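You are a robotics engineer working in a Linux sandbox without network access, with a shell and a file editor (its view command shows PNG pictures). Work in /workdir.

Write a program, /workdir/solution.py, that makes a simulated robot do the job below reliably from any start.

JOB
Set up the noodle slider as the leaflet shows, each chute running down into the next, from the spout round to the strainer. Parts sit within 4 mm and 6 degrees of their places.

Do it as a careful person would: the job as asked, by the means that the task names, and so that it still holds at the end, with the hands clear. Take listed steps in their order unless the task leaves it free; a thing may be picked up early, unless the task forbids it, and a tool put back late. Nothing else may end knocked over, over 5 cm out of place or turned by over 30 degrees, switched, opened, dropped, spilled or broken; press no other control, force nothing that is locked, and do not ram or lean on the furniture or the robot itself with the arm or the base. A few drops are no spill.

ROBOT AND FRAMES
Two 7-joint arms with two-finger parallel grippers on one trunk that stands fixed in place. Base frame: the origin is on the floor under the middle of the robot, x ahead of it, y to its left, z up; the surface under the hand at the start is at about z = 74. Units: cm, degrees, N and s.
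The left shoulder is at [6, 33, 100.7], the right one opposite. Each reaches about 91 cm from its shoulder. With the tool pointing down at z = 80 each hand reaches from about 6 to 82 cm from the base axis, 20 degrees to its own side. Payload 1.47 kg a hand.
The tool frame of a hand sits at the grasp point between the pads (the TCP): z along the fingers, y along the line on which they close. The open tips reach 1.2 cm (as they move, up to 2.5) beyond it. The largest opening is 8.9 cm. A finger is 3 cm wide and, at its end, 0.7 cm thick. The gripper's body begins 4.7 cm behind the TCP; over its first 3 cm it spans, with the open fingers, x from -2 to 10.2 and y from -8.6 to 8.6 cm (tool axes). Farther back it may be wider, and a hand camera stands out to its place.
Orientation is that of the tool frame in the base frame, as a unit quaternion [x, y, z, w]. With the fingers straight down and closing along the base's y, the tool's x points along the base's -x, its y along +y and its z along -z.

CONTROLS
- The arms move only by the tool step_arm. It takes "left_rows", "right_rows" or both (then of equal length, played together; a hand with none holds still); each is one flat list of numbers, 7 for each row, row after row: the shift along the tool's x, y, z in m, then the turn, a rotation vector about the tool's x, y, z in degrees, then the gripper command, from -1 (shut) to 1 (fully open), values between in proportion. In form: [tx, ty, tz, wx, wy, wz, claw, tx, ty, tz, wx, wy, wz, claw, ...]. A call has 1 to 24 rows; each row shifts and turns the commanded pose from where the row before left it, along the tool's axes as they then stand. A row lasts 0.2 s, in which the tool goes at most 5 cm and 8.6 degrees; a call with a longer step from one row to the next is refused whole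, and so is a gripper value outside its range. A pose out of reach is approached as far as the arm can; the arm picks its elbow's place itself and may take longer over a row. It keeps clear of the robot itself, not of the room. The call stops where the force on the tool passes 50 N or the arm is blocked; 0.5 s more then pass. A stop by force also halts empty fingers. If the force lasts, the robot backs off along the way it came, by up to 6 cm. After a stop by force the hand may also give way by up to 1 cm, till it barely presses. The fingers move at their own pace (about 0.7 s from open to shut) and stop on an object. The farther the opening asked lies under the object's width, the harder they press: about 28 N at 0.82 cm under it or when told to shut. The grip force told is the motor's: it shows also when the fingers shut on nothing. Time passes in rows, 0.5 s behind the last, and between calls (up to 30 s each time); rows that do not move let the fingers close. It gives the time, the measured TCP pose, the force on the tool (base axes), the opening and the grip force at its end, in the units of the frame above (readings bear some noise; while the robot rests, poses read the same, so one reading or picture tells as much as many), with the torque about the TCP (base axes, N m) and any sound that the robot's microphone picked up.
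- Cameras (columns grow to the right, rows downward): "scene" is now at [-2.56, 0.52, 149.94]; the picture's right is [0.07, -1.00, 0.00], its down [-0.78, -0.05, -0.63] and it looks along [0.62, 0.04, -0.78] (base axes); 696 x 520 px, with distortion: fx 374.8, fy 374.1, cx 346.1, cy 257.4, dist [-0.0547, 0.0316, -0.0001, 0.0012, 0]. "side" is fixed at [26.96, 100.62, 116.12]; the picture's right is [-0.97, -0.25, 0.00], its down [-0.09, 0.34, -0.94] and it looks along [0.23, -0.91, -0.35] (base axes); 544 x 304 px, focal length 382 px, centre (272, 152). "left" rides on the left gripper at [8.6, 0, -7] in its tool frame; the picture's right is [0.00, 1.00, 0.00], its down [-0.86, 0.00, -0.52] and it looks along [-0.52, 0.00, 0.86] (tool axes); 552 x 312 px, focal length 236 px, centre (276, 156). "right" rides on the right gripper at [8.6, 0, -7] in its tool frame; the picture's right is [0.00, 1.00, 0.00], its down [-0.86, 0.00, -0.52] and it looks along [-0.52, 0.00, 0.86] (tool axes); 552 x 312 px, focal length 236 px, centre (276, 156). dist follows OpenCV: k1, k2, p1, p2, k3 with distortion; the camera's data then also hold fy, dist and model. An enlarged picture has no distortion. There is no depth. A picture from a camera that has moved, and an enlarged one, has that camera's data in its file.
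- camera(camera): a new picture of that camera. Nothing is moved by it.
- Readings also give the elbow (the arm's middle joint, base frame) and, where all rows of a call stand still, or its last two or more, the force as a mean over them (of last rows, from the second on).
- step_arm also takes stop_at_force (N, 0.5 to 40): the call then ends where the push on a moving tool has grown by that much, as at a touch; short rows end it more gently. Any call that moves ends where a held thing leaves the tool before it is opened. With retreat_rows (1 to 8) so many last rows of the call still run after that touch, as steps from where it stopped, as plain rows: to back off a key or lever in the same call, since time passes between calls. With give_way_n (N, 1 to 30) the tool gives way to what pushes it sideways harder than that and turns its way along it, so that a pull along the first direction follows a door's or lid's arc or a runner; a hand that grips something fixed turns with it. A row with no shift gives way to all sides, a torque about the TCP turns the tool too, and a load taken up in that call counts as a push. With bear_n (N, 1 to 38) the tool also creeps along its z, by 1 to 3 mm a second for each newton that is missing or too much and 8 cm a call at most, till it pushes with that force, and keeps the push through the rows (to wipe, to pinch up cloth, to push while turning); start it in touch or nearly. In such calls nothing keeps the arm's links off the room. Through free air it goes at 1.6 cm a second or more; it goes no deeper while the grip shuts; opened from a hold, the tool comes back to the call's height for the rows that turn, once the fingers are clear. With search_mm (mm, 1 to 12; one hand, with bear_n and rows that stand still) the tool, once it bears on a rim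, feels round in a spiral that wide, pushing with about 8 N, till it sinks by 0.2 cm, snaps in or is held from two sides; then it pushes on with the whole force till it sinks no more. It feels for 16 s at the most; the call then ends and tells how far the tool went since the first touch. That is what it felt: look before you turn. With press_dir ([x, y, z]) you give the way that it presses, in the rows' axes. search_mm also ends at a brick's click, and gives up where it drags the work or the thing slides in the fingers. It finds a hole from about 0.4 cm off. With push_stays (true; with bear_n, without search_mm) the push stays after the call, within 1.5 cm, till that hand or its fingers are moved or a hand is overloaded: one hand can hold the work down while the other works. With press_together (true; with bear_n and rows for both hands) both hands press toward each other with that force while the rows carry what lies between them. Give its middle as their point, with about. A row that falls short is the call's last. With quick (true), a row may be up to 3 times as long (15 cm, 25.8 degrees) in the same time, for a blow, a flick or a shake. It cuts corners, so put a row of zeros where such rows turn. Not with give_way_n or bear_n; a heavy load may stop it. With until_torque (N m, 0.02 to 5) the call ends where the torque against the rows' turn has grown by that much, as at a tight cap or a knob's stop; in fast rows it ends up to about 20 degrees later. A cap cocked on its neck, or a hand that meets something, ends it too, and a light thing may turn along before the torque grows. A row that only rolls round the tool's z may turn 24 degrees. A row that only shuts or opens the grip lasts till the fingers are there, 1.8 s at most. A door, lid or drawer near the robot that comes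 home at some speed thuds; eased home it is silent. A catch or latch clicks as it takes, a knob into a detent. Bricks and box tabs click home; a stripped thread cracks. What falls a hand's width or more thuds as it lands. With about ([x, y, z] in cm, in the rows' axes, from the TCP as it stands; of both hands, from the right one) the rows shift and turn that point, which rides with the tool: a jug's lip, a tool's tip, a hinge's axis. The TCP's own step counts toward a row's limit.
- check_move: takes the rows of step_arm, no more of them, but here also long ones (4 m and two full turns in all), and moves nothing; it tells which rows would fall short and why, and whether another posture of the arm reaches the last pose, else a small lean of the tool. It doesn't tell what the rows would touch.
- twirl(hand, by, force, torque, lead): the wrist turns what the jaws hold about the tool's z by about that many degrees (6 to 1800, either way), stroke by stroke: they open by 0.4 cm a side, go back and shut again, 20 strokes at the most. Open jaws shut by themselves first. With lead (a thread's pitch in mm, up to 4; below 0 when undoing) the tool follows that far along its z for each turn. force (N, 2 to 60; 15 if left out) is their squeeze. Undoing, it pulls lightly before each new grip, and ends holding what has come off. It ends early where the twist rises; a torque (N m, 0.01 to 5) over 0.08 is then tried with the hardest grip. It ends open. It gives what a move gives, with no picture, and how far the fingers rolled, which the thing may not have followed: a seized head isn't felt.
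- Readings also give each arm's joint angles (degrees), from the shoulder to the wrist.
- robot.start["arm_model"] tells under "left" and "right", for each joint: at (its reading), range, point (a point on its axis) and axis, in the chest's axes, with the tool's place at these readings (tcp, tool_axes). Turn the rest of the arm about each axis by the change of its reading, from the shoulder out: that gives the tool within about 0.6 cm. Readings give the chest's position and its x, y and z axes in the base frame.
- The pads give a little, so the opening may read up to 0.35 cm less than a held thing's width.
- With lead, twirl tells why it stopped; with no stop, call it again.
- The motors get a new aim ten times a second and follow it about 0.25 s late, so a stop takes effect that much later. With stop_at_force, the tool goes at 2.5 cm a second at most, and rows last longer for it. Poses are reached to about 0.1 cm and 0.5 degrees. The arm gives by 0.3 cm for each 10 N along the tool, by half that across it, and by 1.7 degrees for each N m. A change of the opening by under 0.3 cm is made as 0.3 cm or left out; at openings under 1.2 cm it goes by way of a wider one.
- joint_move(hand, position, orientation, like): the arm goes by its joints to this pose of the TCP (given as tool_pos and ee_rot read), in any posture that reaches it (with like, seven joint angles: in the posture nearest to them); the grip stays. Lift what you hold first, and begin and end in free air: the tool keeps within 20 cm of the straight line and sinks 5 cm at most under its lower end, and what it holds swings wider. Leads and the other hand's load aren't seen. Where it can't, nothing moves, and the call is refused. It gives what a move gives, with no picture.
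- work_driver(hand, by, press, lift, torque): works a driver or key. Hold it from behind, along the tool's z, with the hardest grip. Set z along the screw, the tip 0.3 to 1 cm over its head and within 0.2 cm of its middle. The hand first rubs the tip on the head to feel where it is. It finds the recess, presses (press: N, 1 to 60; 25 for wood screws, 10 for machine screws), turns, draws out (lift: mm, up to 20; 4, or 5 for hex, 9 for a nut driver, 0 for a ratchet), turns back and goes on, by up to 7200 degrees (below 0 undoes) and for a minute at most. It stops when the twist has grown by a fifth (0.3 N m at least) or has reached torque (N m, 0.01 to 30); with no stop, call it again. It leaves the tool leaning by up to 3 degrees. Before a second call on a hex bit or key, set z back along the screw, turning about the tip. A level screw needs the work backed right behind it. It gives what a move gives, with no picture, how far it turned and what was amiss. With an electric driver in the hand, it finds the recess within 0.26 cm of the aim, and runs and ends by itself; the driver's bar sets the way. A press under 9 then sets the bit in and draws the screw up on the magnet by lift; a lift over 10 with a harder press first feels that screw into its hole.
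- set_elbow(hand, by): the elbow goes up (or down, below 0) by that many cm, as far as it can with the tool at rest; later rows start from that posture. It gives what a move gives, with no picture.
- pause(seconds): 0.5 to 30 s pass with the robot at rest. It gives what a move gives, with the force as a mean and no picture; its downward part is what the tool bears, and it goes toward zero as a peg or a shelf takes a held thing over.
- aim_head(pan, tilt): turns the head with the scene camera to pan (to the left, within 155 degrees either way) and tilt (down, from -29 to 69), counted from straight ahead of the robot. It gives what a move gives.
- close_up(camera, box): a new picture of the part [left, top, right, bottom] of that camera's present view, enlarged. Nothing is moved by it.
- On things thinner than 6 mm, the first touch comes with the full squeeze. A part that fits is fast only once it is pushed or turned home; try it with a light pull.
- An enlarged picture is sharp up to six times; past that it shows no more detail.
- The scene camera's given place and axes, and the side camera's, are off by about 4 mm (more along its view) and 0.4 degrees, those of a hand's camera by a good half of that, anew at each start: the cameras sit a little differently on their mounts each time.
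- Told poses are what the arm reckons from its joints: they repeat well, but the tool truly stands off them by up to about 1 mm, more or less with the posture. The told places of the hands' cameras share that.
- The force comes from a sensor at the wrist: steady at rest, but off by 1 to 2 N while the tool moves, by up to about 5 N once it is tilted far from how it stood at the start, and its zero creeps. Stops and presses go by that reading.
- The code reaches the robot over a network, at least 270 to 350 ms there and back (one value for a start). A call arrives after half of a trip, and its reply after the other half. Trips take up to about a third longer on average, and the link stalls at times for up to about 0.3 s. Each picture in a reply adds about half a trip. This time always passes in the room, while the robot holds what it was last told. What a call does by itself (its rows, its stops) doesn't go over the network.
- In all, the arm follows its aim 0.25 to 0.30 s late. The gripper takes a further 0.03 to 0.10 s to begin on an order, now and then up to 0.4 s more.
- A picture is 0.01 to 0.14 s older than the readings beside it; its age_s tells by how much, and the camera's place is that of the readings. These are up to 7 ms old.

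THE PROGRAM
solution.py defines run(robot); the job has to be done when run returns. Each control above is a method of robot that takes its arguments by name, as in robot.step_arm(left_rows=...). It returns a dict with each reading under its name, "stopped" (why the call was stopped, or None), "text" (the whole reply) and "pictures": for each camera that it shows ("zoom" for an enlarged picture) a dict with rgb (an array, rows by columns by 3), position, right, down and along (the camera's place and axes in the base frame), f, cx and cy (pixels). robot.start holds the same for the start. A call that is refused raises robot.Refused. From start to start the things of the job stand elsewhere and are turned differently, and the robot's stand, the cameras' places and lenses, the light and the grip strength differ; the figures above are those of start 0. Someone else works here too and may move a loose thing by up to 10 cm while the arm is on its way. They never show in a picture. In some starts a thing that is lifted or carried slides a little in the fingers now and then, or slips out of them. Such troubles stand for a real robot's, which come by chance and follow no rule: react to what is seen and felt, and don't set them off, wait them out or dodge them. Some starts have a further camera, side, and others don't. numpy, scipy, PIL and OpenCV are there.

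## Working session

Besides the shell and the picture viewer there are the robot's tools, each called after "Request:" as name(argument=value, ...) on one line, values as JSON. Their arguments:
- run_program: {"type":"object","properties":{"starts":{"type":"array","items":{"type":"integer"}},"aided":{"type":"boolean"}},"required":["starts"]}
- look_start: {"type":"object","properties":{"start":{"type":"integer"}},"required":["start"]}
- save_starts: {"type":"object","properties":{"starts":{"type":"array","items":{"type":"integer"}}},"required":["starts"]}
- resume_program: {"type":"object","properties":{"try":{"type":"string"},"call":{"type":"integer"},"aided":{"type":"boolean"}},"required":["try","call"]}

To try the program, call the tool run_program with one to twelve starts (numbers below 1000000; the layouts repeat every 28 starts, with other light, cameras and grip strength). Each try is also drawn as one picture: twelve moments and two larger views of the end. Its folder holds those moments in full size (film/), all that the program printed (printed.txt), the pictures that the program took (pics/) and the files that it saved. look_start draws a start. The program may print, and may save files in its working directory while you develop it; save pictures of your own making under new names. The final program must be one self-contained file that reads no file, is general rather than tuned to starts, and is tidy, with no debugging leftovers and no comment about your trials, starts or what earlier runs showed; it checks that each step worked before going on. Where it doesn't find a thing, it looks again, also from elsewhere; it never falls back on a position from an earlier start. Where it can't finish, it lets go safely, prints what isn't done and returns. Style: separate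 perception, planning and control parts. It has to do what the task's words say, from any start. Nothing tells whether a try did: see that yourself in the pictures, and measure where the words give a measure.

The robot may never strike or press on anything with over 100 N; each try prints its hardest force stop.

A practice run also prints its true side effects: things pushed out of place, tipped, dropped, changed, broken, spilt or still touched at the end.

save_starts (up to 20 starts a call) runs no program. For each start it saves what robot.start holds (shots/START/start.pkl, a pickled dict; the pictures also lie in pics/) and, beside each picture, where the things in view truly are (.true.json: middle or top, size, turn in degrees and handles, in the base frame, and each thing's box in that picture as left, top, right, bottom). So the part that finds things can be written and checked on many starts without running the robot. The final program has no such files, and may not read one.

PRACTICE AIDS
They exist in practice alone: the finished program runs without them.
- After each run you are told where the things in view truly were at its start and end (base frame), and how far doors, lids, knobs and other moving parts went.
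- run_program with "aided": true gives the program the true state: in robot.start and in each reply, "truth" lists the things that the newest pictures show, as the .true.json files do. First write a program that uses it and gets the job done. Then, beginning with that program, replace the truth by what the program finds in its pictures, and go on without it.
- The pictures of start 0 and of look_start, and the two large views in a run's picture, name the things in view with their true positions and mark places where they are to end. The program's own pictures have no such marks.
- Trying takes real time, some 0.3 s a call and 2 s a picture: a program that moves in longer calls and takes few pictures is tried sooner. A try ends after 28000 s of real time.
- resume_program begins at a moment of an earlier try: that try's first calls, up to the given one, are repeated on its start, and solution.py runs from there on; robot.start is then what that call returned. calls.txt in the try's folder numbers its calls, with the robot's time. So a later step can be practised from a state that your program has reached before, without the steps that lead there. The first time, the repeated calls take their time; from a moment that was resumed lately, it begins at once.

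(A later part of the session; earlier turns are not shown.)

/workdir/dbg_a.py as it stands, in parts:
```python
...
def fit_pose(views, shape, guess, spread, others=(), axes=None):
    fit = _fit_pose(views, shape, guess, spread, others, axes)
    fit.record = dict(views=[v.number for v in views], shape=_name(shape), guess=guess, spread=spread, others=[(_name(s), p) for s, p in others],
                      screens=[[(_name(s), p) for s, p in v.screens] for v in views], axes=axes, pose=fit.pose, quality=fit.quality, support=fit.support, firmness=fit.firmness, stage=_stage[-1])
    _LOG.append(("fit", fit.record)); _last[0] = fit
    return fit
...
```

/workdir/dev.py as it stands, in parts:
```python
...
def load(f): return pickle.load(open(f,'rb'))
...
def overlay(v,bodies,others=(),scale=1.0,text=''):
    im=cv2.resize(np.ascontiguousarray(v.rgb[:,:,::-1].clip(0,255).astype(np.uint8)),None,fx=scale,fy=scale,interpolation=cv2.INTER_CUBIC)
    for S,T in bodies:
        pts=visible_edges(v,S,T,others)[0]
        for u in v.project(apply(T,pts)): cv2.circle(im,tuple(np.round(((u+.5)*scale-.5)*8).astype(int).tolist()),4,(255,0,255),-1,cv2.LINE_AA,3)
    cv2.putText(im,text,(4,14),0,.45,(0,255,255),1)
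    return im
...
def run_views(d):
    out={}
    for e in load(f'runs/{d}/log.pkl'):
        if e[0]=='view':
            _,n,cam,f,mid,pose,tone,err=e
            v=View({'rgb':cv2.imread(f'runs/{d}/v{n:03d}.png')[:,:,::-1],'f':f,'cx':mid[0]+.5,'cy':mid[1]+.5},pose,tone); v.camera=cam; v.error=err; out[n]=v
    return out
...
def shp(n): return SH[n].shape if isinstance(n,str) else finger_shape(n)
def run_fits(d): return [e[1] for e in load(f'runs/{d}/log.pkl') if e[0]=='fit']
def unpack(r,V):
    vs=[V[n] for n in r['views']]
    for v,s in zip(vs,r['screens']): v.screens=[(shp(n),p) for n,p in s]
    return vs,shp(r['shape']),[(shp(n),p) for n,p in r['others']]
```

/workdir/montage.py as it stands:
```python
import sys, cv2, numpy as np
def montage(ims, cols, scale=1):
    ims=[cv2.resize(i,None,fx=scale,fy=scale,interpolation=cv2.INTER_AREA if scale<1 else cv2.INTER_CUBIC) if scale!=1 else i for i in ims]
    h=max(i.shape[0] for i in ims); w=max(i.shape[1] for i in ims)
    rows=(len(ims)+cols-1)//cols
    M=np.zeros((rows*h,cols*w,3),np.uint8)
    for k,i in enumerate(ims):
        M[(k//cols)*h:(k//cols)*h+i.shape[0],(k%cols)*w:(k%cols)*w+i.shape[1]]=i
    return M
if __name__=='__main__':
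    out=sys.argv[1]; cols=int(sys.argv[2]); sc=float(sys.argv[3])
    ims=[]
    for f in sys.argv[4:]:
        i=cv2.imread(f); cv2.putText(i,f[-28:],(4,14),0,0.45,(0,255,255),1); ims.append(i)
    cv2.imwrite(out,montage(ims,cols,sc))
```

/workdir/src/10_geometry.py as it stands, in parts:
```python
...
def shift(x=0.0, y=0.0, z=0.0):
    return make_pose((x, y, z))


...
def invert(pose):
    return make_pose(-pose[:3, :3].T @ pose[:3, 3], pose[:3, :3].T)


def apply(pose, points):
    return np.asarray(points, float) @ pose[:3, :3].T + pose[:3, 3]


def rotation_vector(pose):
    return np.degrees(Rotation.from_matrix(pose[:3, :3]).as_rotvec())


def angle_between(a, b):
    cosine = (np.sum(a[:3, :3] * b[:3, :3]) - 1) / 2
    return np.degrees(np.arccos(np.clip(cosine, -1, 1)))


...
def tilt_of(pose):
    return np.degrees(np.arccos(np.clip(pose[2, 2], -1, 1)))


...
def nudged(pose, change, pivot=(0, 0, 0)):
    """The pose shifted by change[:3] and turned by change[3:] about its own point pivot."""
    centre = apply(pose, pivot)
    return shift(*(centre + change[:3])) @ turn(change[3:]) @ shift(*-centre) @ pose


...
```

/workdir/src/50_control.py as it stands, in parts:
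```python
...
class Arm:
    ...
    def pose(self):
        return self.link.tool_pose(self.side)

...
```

View /workdir/tmp/m1.png

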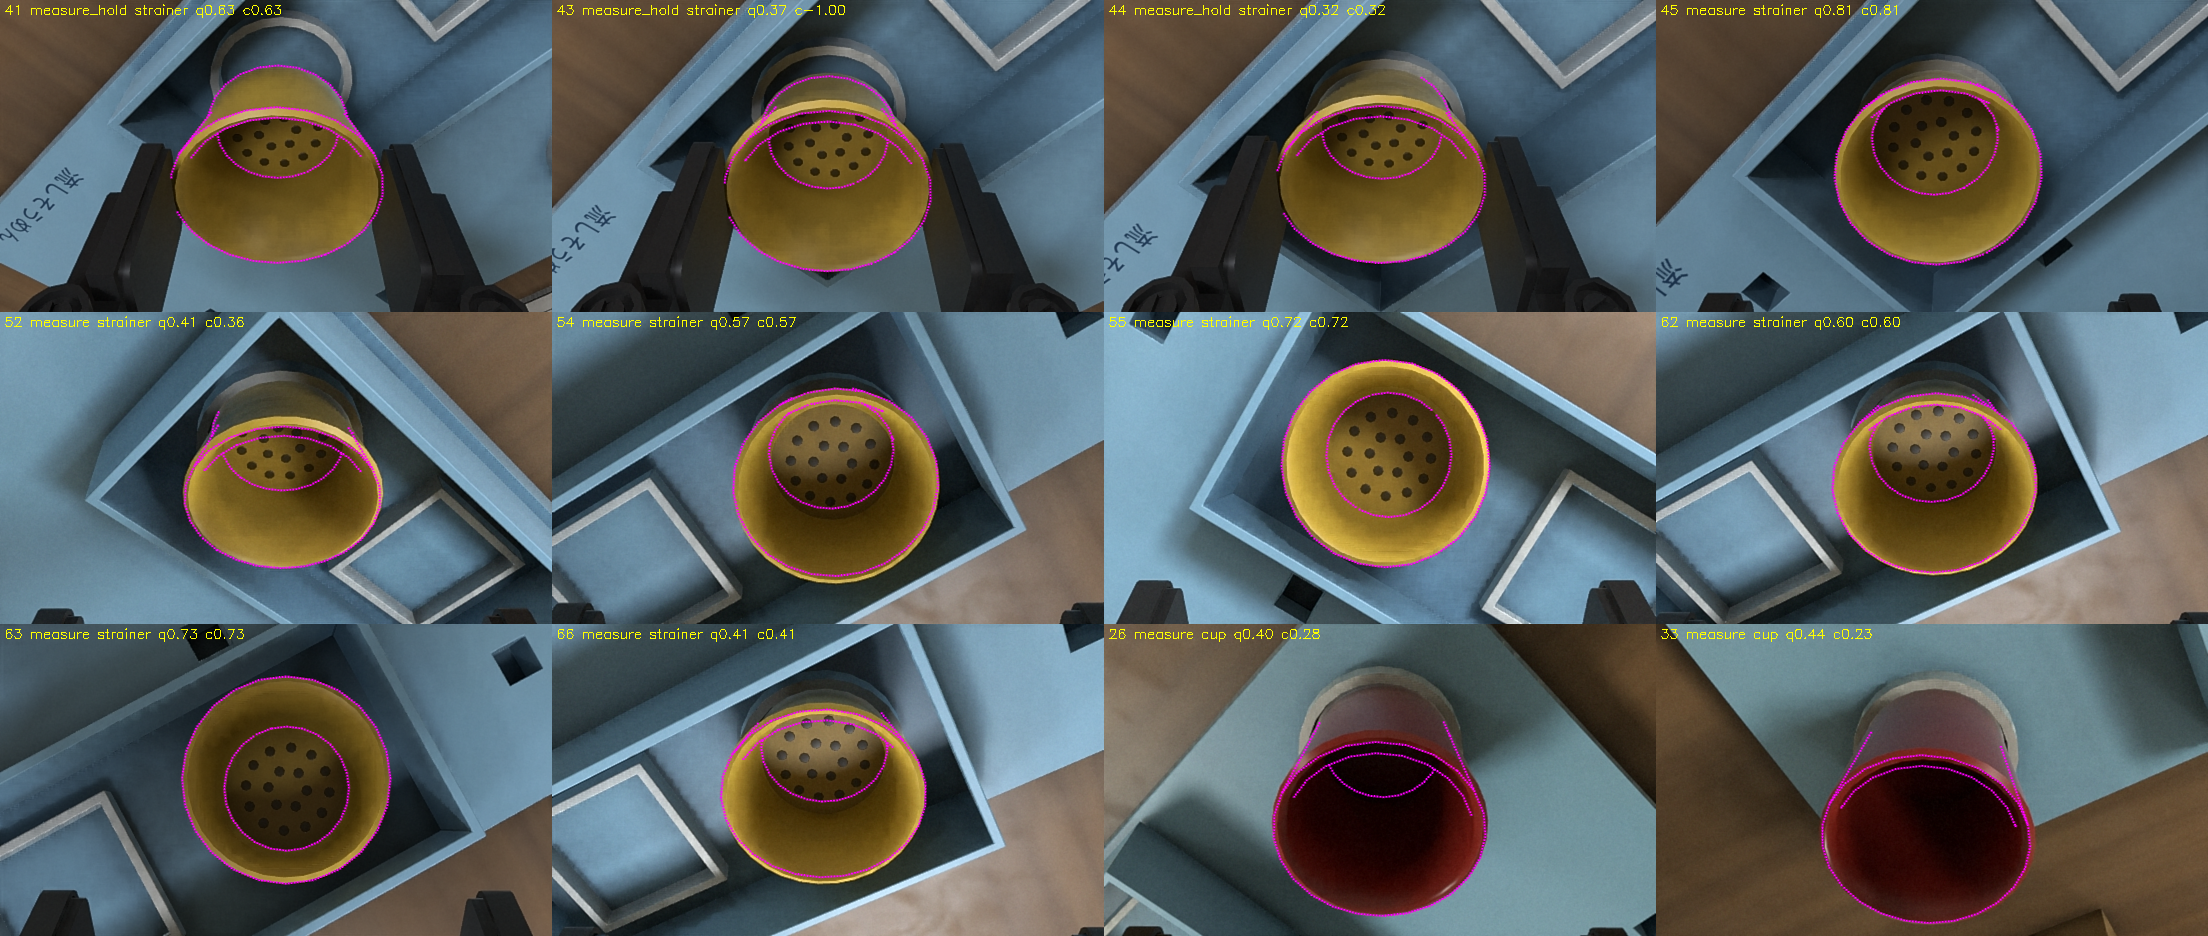

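```bash
cd /workdir && cat > tmp/ms.py <<'EOF'
from dev import *
import sys
cases=[('036_start29',n) for n in (43,44,45,52,54,55,62,66)]+[('036_start35',n) for n in (26,33)]
ims=[]
rng=np.random.default_rng(0)
for d,n in cases:
    V=run_views(d); F=run_fits(d)
    rs=[r for r in F if n in r['views'] and r['stage']!='update']
    r=max(rs,key=lambda r:r['support']); vs,S,o=unpack(r,V)
    fits=[]
    for k in range(40):
        g=r['axes']@nudged(np.eye(4),rng.normal(size=6)*np.array([.3,.3,.3,3,3,0]))@invert(r['axes'])@r['guess']
        fits.append(fit_pose(vs,S,g,np.array([.1,.1,.15,1.5,1.5,1]),o,g@shift(*S.centre)))
    fits.sort(key=lambda f:-f.support)
    print(d,n,'old s %.2f q %.2f'%(r['support'],r['quality']),'new',[(round(f.support,2),round(f.quality,2)) for f in fits[:5]], (apply(fits[0].pose,S.centre)-apply(r['guess'],S.centre)), rotation_vector(fits[0].pose@invert(r['guess'])).round(1), 'tilt %.1f'%tilt_of(fits[0].pose))
    ims.append(overlay(V[n],[(S,fits[0].pose)],o,text=str(n)))
cv2.imwrite('tmp/m1.png',montage(ims,4))
EOF
./py tmp/ms.py | sed 's/np.float64//g'
```

```text
036_start29 43 old s 0.22 q 0.37 new [((0.26), (0.54)), ((0.26), (0.54)), ((0.26), (0.54)), ((0.26), (0.55)), ((0.25), (0.53))] [ 0.09 -0.1   0.02] [-4.1 -3.6 -0. ] tilt 5.3
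036_start29 44 old s 0.21 q 0.32 new [((0.25), (0.46)), ((0.25), (0.46)), ((0.25), (0.45)), ((0.25), (0.45)), ((0.25), (0.45))] [-0.07  0.12  0.03] [-1.1  1.2  0.1] tilt 1.1
036_start29 45 old s 0.31 q 0.81 new [((0.31), (0.83)), ((0.31), (0.81)), ((0.31), (0.81)), ((0.31), (0.82)), ((0.31), (0.81))] [-0.04  0.06  0.3 ] [-0.8  3.6 -0.1] tilt 3.7
036_start29 52 old s 0.22 q 0.41 new [((0.26), (0.59)), ((0.26), (0.6)), ((0.26), (0.59)), ((0.26), (0.58)), ((0.26), (0.58))] [ 0.04  0.19 -0.21] [-0.2  0.3  0. ] tilt 4.1
036_start29 54 old s 0.21 q 0.57 new [((0.21), (0.65)), ((0.21), (0.65)), ((0.2), (0.65)), ((0.2), (0.65)), ((0.2), (0.61))] [-0.02 -0.06  0.16] [ 0.3 -2.2  0.1] tilt 4.1
036_start29 55 old s 0.27 q 0.72 new [((0.27), (0.71)), ((0.27), (0.71)), ((0.27), (0.71)), ((0.27), (0.71)), ((0.27), (0.71))] [-0.26  0.1   0.18] [ 1.4  4.9 -0.2] tilt 4.0
036_start29 62 old s 0.16 q 0.60 new [((0.18), (0.62)), ((0.17), (0.62)), ((0.17), (0.59)), ((0.16), (0.54)), ((0.16), (0.46))] [ 0.11 -0.04 -0.15] [-0.3 -0.2  0.2] tilt 3.2
036_start29 66 old s 0.16 q 0.41 new [((0.16), (0.58)), ((0.16), (0.59)), ((0.15), (0.52)), ((0.14), (0.42)), ((0.14), (0.43))] [ 0.27  0.17 -0.17] [ 0.3  0.4 -0.3] tilt 4.1
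036_start35 26 old s 0.13 q 0.40 new [((0.19), (0.65)), ((0.19), (0.66)), ((0.19), (0.66)), ((0.19), (0.65)), ((0.18), (0.65))] [-0.01 -0.08 -0.  ] [-0.4  0.3  0.2] tilt 0.5
036_start35 33 old s 0.22 q 0.44 new [((0.24), (0.76)), ((0.22), (0.73)), ((0.19), (0.66)), ((0.19), (0.55)), ((0.19), (0.55))] [0.15 0.04 0.22] [-3.5  4.  -0.4] tilt 1.4
```

View /workdir/tmp/m1.png

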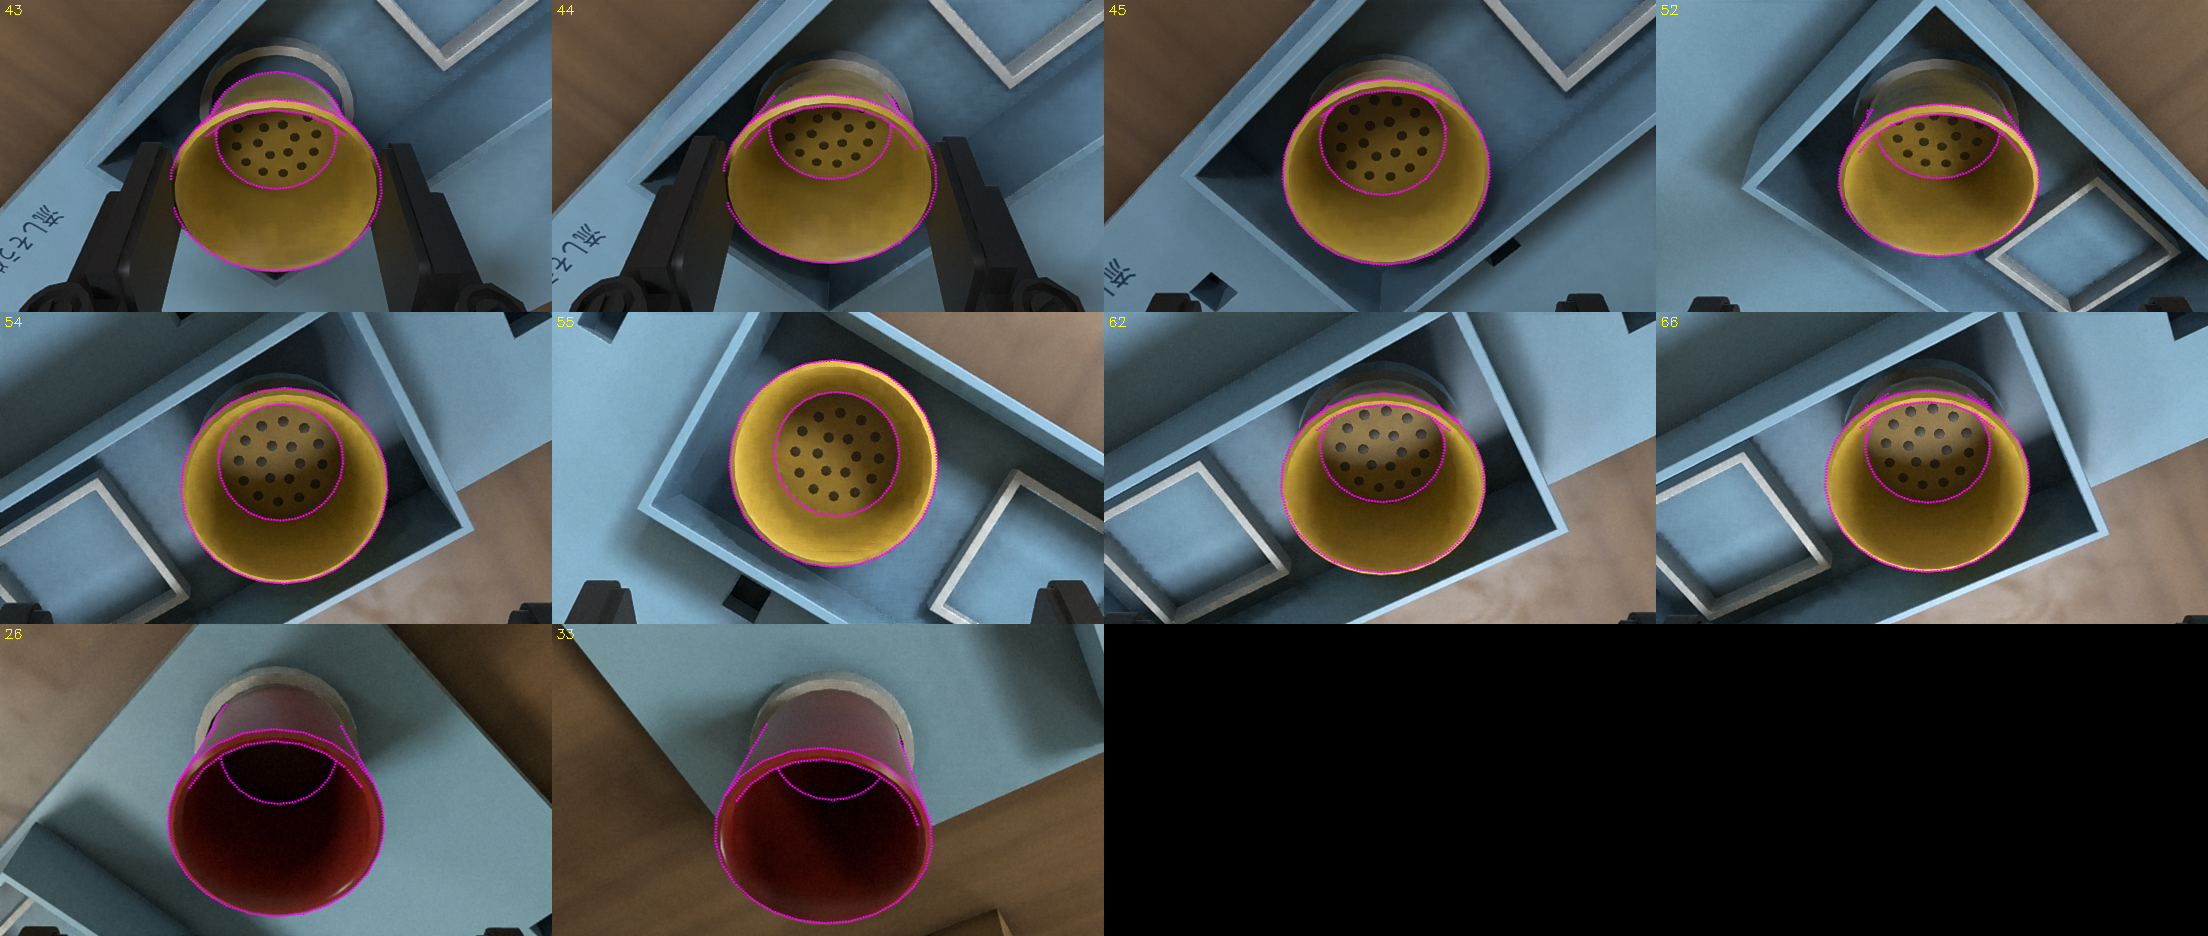

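```bash
cd /workdir && cat > tmp/bench.py <<'EOF'
from dev import *
import sys,dev
def align2(slopes, offsets, weights, start, widths, tries):
    size = len(start)
    spread = np.random.default_rng(0).normal(size=(tries, size)) * np.linspace(0, 1.2, tries)[:, None]
    changes, products = spread, np.einsum("mi,mj->mij", slopes, slopes).reshape(len(slopes), -1)
    trust = min(0.25, 60 / len(slopes))
    for number, width in enumerate(widths):
        misses = offsets - (changes @ slopes.T)[..., None]
        pull = weights * np.exp(-0.5 * np.minimum((misses / width) ** 2, 40))
        total = pull.sum(2) + 0.06
        if number and number % 3 == 0 and len(changes) > 4:
            scores = trust * np.log(total).sum(1) - 0.5 * np.sum((start + changes) ** 2, axis=1)
            keep = np.argsort(-scores)[:max(4, len(changes) // 2)]
            changes, pull, total = changes[keep], pull[keep], total[keep]
        pull *= (trust / width ** 2 / total)[..., None]
        information = (pull.sum(2) @ products).reshape(-1, size, size) + np.eye(size)
        changes = np.linalg.solve(information, ((pull * offsets).sum(2) @ slopes - start)[..., None])[..., 0]
    sc=trust * np.log(total).sum(1) - 0.5 * np.sum((start + changes) ** 2, axis=1)
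    best = np.argmax(sc)
    return sc[best],changes[best], information[best]
def variant(groups):
    def f(slopes, offsets, weights, start, widths, tries):
        if tries==1: return align2(slopes, offsets, weights, start, widths, 1)[1:]
        return max((align2(slopes,offsets,weights,start,np.geomspace(max(widths[0]*k,0.8),0.8,13),n) for k,n in groups),key=lambda r:r[0])[1:]
    return f
VAR={'a':[(1,32),(0.4,32)],'b':[(1,32),(0.3,64)],'c':[(1,16),(0.45,32),(0.2,64)]}
res=[]
for st in map(int,sys.argv[2:]):
    d='036_start%d'%st; V=run_views(d); F=run_fits(d)
    seen=set()
    for r in F:
        if r['stage'] not in('measure','measure_hold','measure_seat') or (tuple(r['views']) in seen and r['stage']=='measure_hold'): continue
        seen.add(tuple(r['views']))
        vs,S,o=unpack(r,V); out={}
        for k,g in VAR.items():
            dev.align_edges=variant(g); t=time.time()
            f=dev.fit_pose(vs,S,r['guess'],r['spread'],o,r['axes']); out[k]=(f.support,f.quality,f.pose,time.time()-t)
        res.append((d,r,out))
pickle.dump(res,open(sys.argv[1],'wb'))
EOF
(OMP_NUM_THREADS=1 ./py tmp/bench.py tmp/b1.pkl 29 31 34 & OMP_NUM_THREADS=1 ./py tmp/bench.py tmp/b2.pkl 35 36 39; wait)
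cat > tmp/b_an.py <<'EOF'
from dev import *
res=load('tmp/b1.pkl')+load('tmp/b2.pkl')
print(len(res))
for k in 'abc':
    ds=np.array([o[k][0]-r['support'] for d,r,o in res])
    print(k,'better',(ds>0.015).sum(),'worse',(ds<-0.015).sum(),'t',np.mean([o[k][3] for d,r,o in res]))
for d,r,o in res:
    if max(abs(o[k][0]-r['support']) for k in 'abc')>0.015:
        S=shp(r['shape'])
        print(d[4:],r['views'],r['stage'],r['shape'],'old %.2f/%.2f'%(r['support'],r['quality']),*['%s %.2f/%.2f'%(k,o[k][0],o[k][1]) for k in 'abc'],apply(o['c'][2],S.centre)-apply(r['pose'],S.centre),'%.1f'%angle_between(o['c'][2],r['pose']))
EOF
./py tmp/b_an.py
```

```text
741
a better 11 worse 13 t 0.08339321693749885
b better 15 worse 15 t 0.09280226909519046
c better 17 worse 15 t 0.0988830239505742
start29 [43] measure_hold strainer old 0.20/0.46 a 0.26/0.55 b 0.26/0.55 c 0.26/0.55 [-0.01  0.07 -0.01] 2.6
start29 [44] measure_hold strainer old 0.21/0.32 a 0.24/0.46 b 0.24/0.46 c 0.24/0.46 [-0.15  0.17  0.13] 2.8
start29 [52] measure strainer old 0.22/0.41 a 0.22/0.41 b 0.26/0.58 c 0.25/0.58 [-0.21 -0.21  0.24] 2.6
start29 [136, 137] measure p1 old 0.23/0.59 a 0.22/0.58 b 0.21/0.57 c 0.21/0.58 [-0. -0. -0.] 10.5
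start29 [154, 155] measure chute old 0.28/0.53 a 0.31/0.51 b 0.31/0.52 c 0.31/0.52 [0.01 0.01 0.04] 3.4
start29 [210, 211] measure chute old 0.27/0.53 a 0.30/0.52 b 0.30/0.52 c 0.30/0.52 [ 0.01 -0.01  0.02] 3.4
start29 [228, 229] measure riser old 0.47/0.83 a 0.49/0.87 b 0.49/0.87 c 0.49/0.87 [-0.    0.05 -0.03] 9.6
start29 [228, 229] measure riser old 0.54/0.92 a 0.49/0.88 b 0.48/0.87 c 0.47/0.86 [ 0.   -0.02  0.06] 19.2
start31 [38] measure strainer old 0.21/0.45 a 0.27/0.73 b 0.27/0.73 c 0.27/0.73 [-0.13  0.14  0.21] 2.1
start31 [142, 143] measure_seat base old 0.36/0.66 a 0.28/0.68 b 0.28/0.68 c 0.28/0.68 [ 0.1   0.12 -0.31] 0.0
start31 [273, 274] measure riser old 0.39/0.82 a 0.37/0.77 b 0.37/0.76 c 0.37/0.75 [ 0.   -0.01  0.11] 8.5
start31 [301, 302] measure spout old 0.17/0.38 a 0.17/0.38 b 0.17/0.38 c 0.20/0.46 [ 0.05 -0.18  0.32] 1.8
start34 [60] measure p0 old 0.35/0.82 a 0.23/0.70 b 0.23/0.70 c 0.23/0.69 [-0.01  0.   -0.01] 22.0
start34 [76] measure p0 old 0.26/0.81 a 0.25/0.80 b 0.24/0.76 c 0.24/0.76 [-0.01  0.   -0.02] 15.3
start34 [96] measure p0 old 0.38/0.85 a 0.36/0.84 b 0.35/0.81 c 0.35/0.81 [-0.   -0.01  0.02] 15.9
start34 [135, 136] measure p3 old 0.30/0.73 a 0.26/0.67 b 0.30/0.73 c 0.30/0.73 [0. 0. 0.] 0.1
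start34 [153, 154] measure p2 old 0.02/0.09 a 0.02/0.09 b 0.04/0.10 c 0.04/0.09 [0.33 0.52 0.01] 5.1
start34 [161, 162] measure p2 old 0.30/0.78 a 0.28/0.77 b 0.29/0.77 c 0.29/0.78 [ 0.   -0.02  0.05] 3.8
start35 [26] measure cup old 0.13/0.40 a 0.19/0.66 b 0.19/0.66 c 0.19/0.66 [0.08 0.07 0.19] 4.4
start35 [72] measure p0 old 0.27/0.78 a 0.24/0.74 b 0.24/0.73 c 0.24/0.74 [0.02 0.   0.03] 21.3
start35 [121, 122] measure p1 old 0.28/0.58 a 0.26/0.55 b 0.26/0.55 c 0.26/0.55 [-0.01 -0.   -0.  ] 0.1
start35 [139, 140] measure chute old 0.32/0.53 a 0.34/0.56 b 0.34/0.56 c 0.34/0.57 [0.01 0.26 0.01] 0.0
start35 [205, 206] measure chute old 0.44/0.75 a 0.49/0.89 b 0.49/0.89 c 0.49/0.89 [0.   0.   0.05] 0.7
start35 [213, 214] measure riser old 0.58/0.98 a 0.45/0.86 b 0.43/0.85 c 0.44/0.85 [-0.    0.04 -0.09] 23.2
start35 [241, 242] measure spout old 0.47/0.91 a 0.47/0.91 b 0.46/0.87 c 0.45/0.89 [ 0.01  0.02 -0.01] 0.7
start36 [55, 56] measure_seat base old 0.33/0.66 a 0.33/0.66 b 0.45/0.38 c 0.45/0.38 [-0.07 -0.   -0.28] 0.5
start36 [57] measure p0 old 0.37/0.80 a 0.35/0.78 b 0.35/0.77 c 0.34/0.75 [-0.   -0.01 -0.02] 9.7
start36 [205, 206] measure riser old 0.33/0.83 a 0.32/0.81 b 0.32/0.80 c 0.32/0.79 [-0.01  0.02  0.05] 3.6
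start36 [205, 206] measure riser old 0.33/0.83 a 0.34/0.84 b 0.31/0.78 c 0.31/0.78 [ 0.01 -0.01  0.13] 14.0
start36 [243, 244] measure spout old 0.25/0.49 a 0.25/0.49 b 0.59/0.95 c 0.59/0.96 [0.17 0.   0.06] 3.0
start39 [57, 58] measure_seat base old 0.39/0.68 a 0.44/0.78 b 0.44/0.78 c 0.44/0.78 [-0.02  0.09 -0.01] 0.1
start39 [59] measure p0 old 0.38/0.82 a 0.37/0.82 b 0.37/0.83 c 0.37/0.83 [-0.01 -0.02  0.04] 1.7
start39 [166, 167] measure chute old 0.27/0.55 a 0.32/0.55 b 0.32/0.55 c 0.32/0.55 [0.03 0.   0.03] 3.6
start39 [194, 195] measure chute old 0.44/0.75 a 0.50/0.89 b 0.50/0.89 c 0.50/0.89 [0.01 0.01 0.08] 1.1
start39 [202, 203] measure riser old 0.63/0.98 a 0.47/0.87 b 0.47/0.87 c 0.47/0.87 [-0.    0.05 -0.14] 26.2
start39 [202, 203] measure riser old 0.58/0.97 a 0.48/0.88 b 0.48/0.88 c 0.47/0.87 [ 0.    0.01 -0.04] 23.7
```

```bash
cd /workdir && cat > tmp/b_v.py <<'EOF'
from dev import *
res=load('tmp/b1.pkl')+load('tmp/b2.pkl')
ims=[]
for d,r,o in res:
    if (d[4:],r['views']) in [('start31',[142,143]),('start36',[55,56]),('start34',[110,111])]:
        V=run_views(d); vs,S,ot=unpack(r,V)
        print(d,r['views'],r['guess'][:3,3],r['pose'][:3,3],o['c'][2][:3,3],[v.camera for v in vs])
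        for p,t in((r['pose'],'old'),(o['c'][2],'c')):
            for v,n in zip(vs,r['views']): ims.append(overlay(v,[(S,p)],ot,text='%s %d %s'%(d,n,t)))
cv2.imwrite('tmp/m1.png',montage(ims,4))
EOF
./py tmp/b_v.py; for s in 28 29 30 31 32 33 34 35 36 37 38 39; do echo $s $(grep "seat v" runs/036_start$s/detail.txt | head -9 | sed 's/.*q \([0-9.]*\).*d\[\(.*\)\] r.*/\2/' | awk '{print $3}' | tr '\n' ' '); done
```

```text
036_start31 [142, 143] [45.27 -4.99 73.96] [45.18 -5.1  74.18] [45.28 -4.98 73.87] ['left', 'left']
036_start34 [110, 111] [45.37  0.08 74.  ] [45.29  0.02 74.28] [45.29  0.02 74.27] ['left', 'left']
036_start36 [55, 56] [50.13  4.92 73.88] [50.26  5.15 74.12] [50.19  5.15 73.84] ['right', 'right']
28 -0.09 -0.04 0. 0.01 -0.08 0.09 -0. 0.08 0.14
29 -0.08 0.14 -0.22 0.05 -0.06 -0.04 0.06 0.36 -0.22
30 0.01 -0.02 0.01 0.01 0.03 -0.09 0.11 -0.17 0.14
31 0.08 -0.06 -0.06 0.16 -0.06 -0.02 0.06 -0.09 0.22
32 -0.05 -0.01 -0.04 -0.05 -0. 0.23 -0.07 -0.15 0.06
33 -0.07 -0.01 0.16 -0.17 -0. -0. -0.01 0.09 0.13
34 0.09 -0.06 -0.14 -0.02 0.24 -0.11 0.27 -0.21 0.18
35 -0.04 -0.11 0.03 0.23 -0.26 0.06 -0.1 -0.05 -0.09
36 -0.1 -0. -0.01 0.24 -0.16 0.06 -0.08 0.01 -0.06
37 -0.06 -0.09 -0.03 0.06 -0.05 0.03 0.26 0.23 0.18
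38 -0.09 0.22 -0.25 0.25 -0.25 0.04 -0.06 -0.33 0.16
39 0.03 -0.08 0.07 0.02 0.03 0. -0.03 -0. 0.05
```

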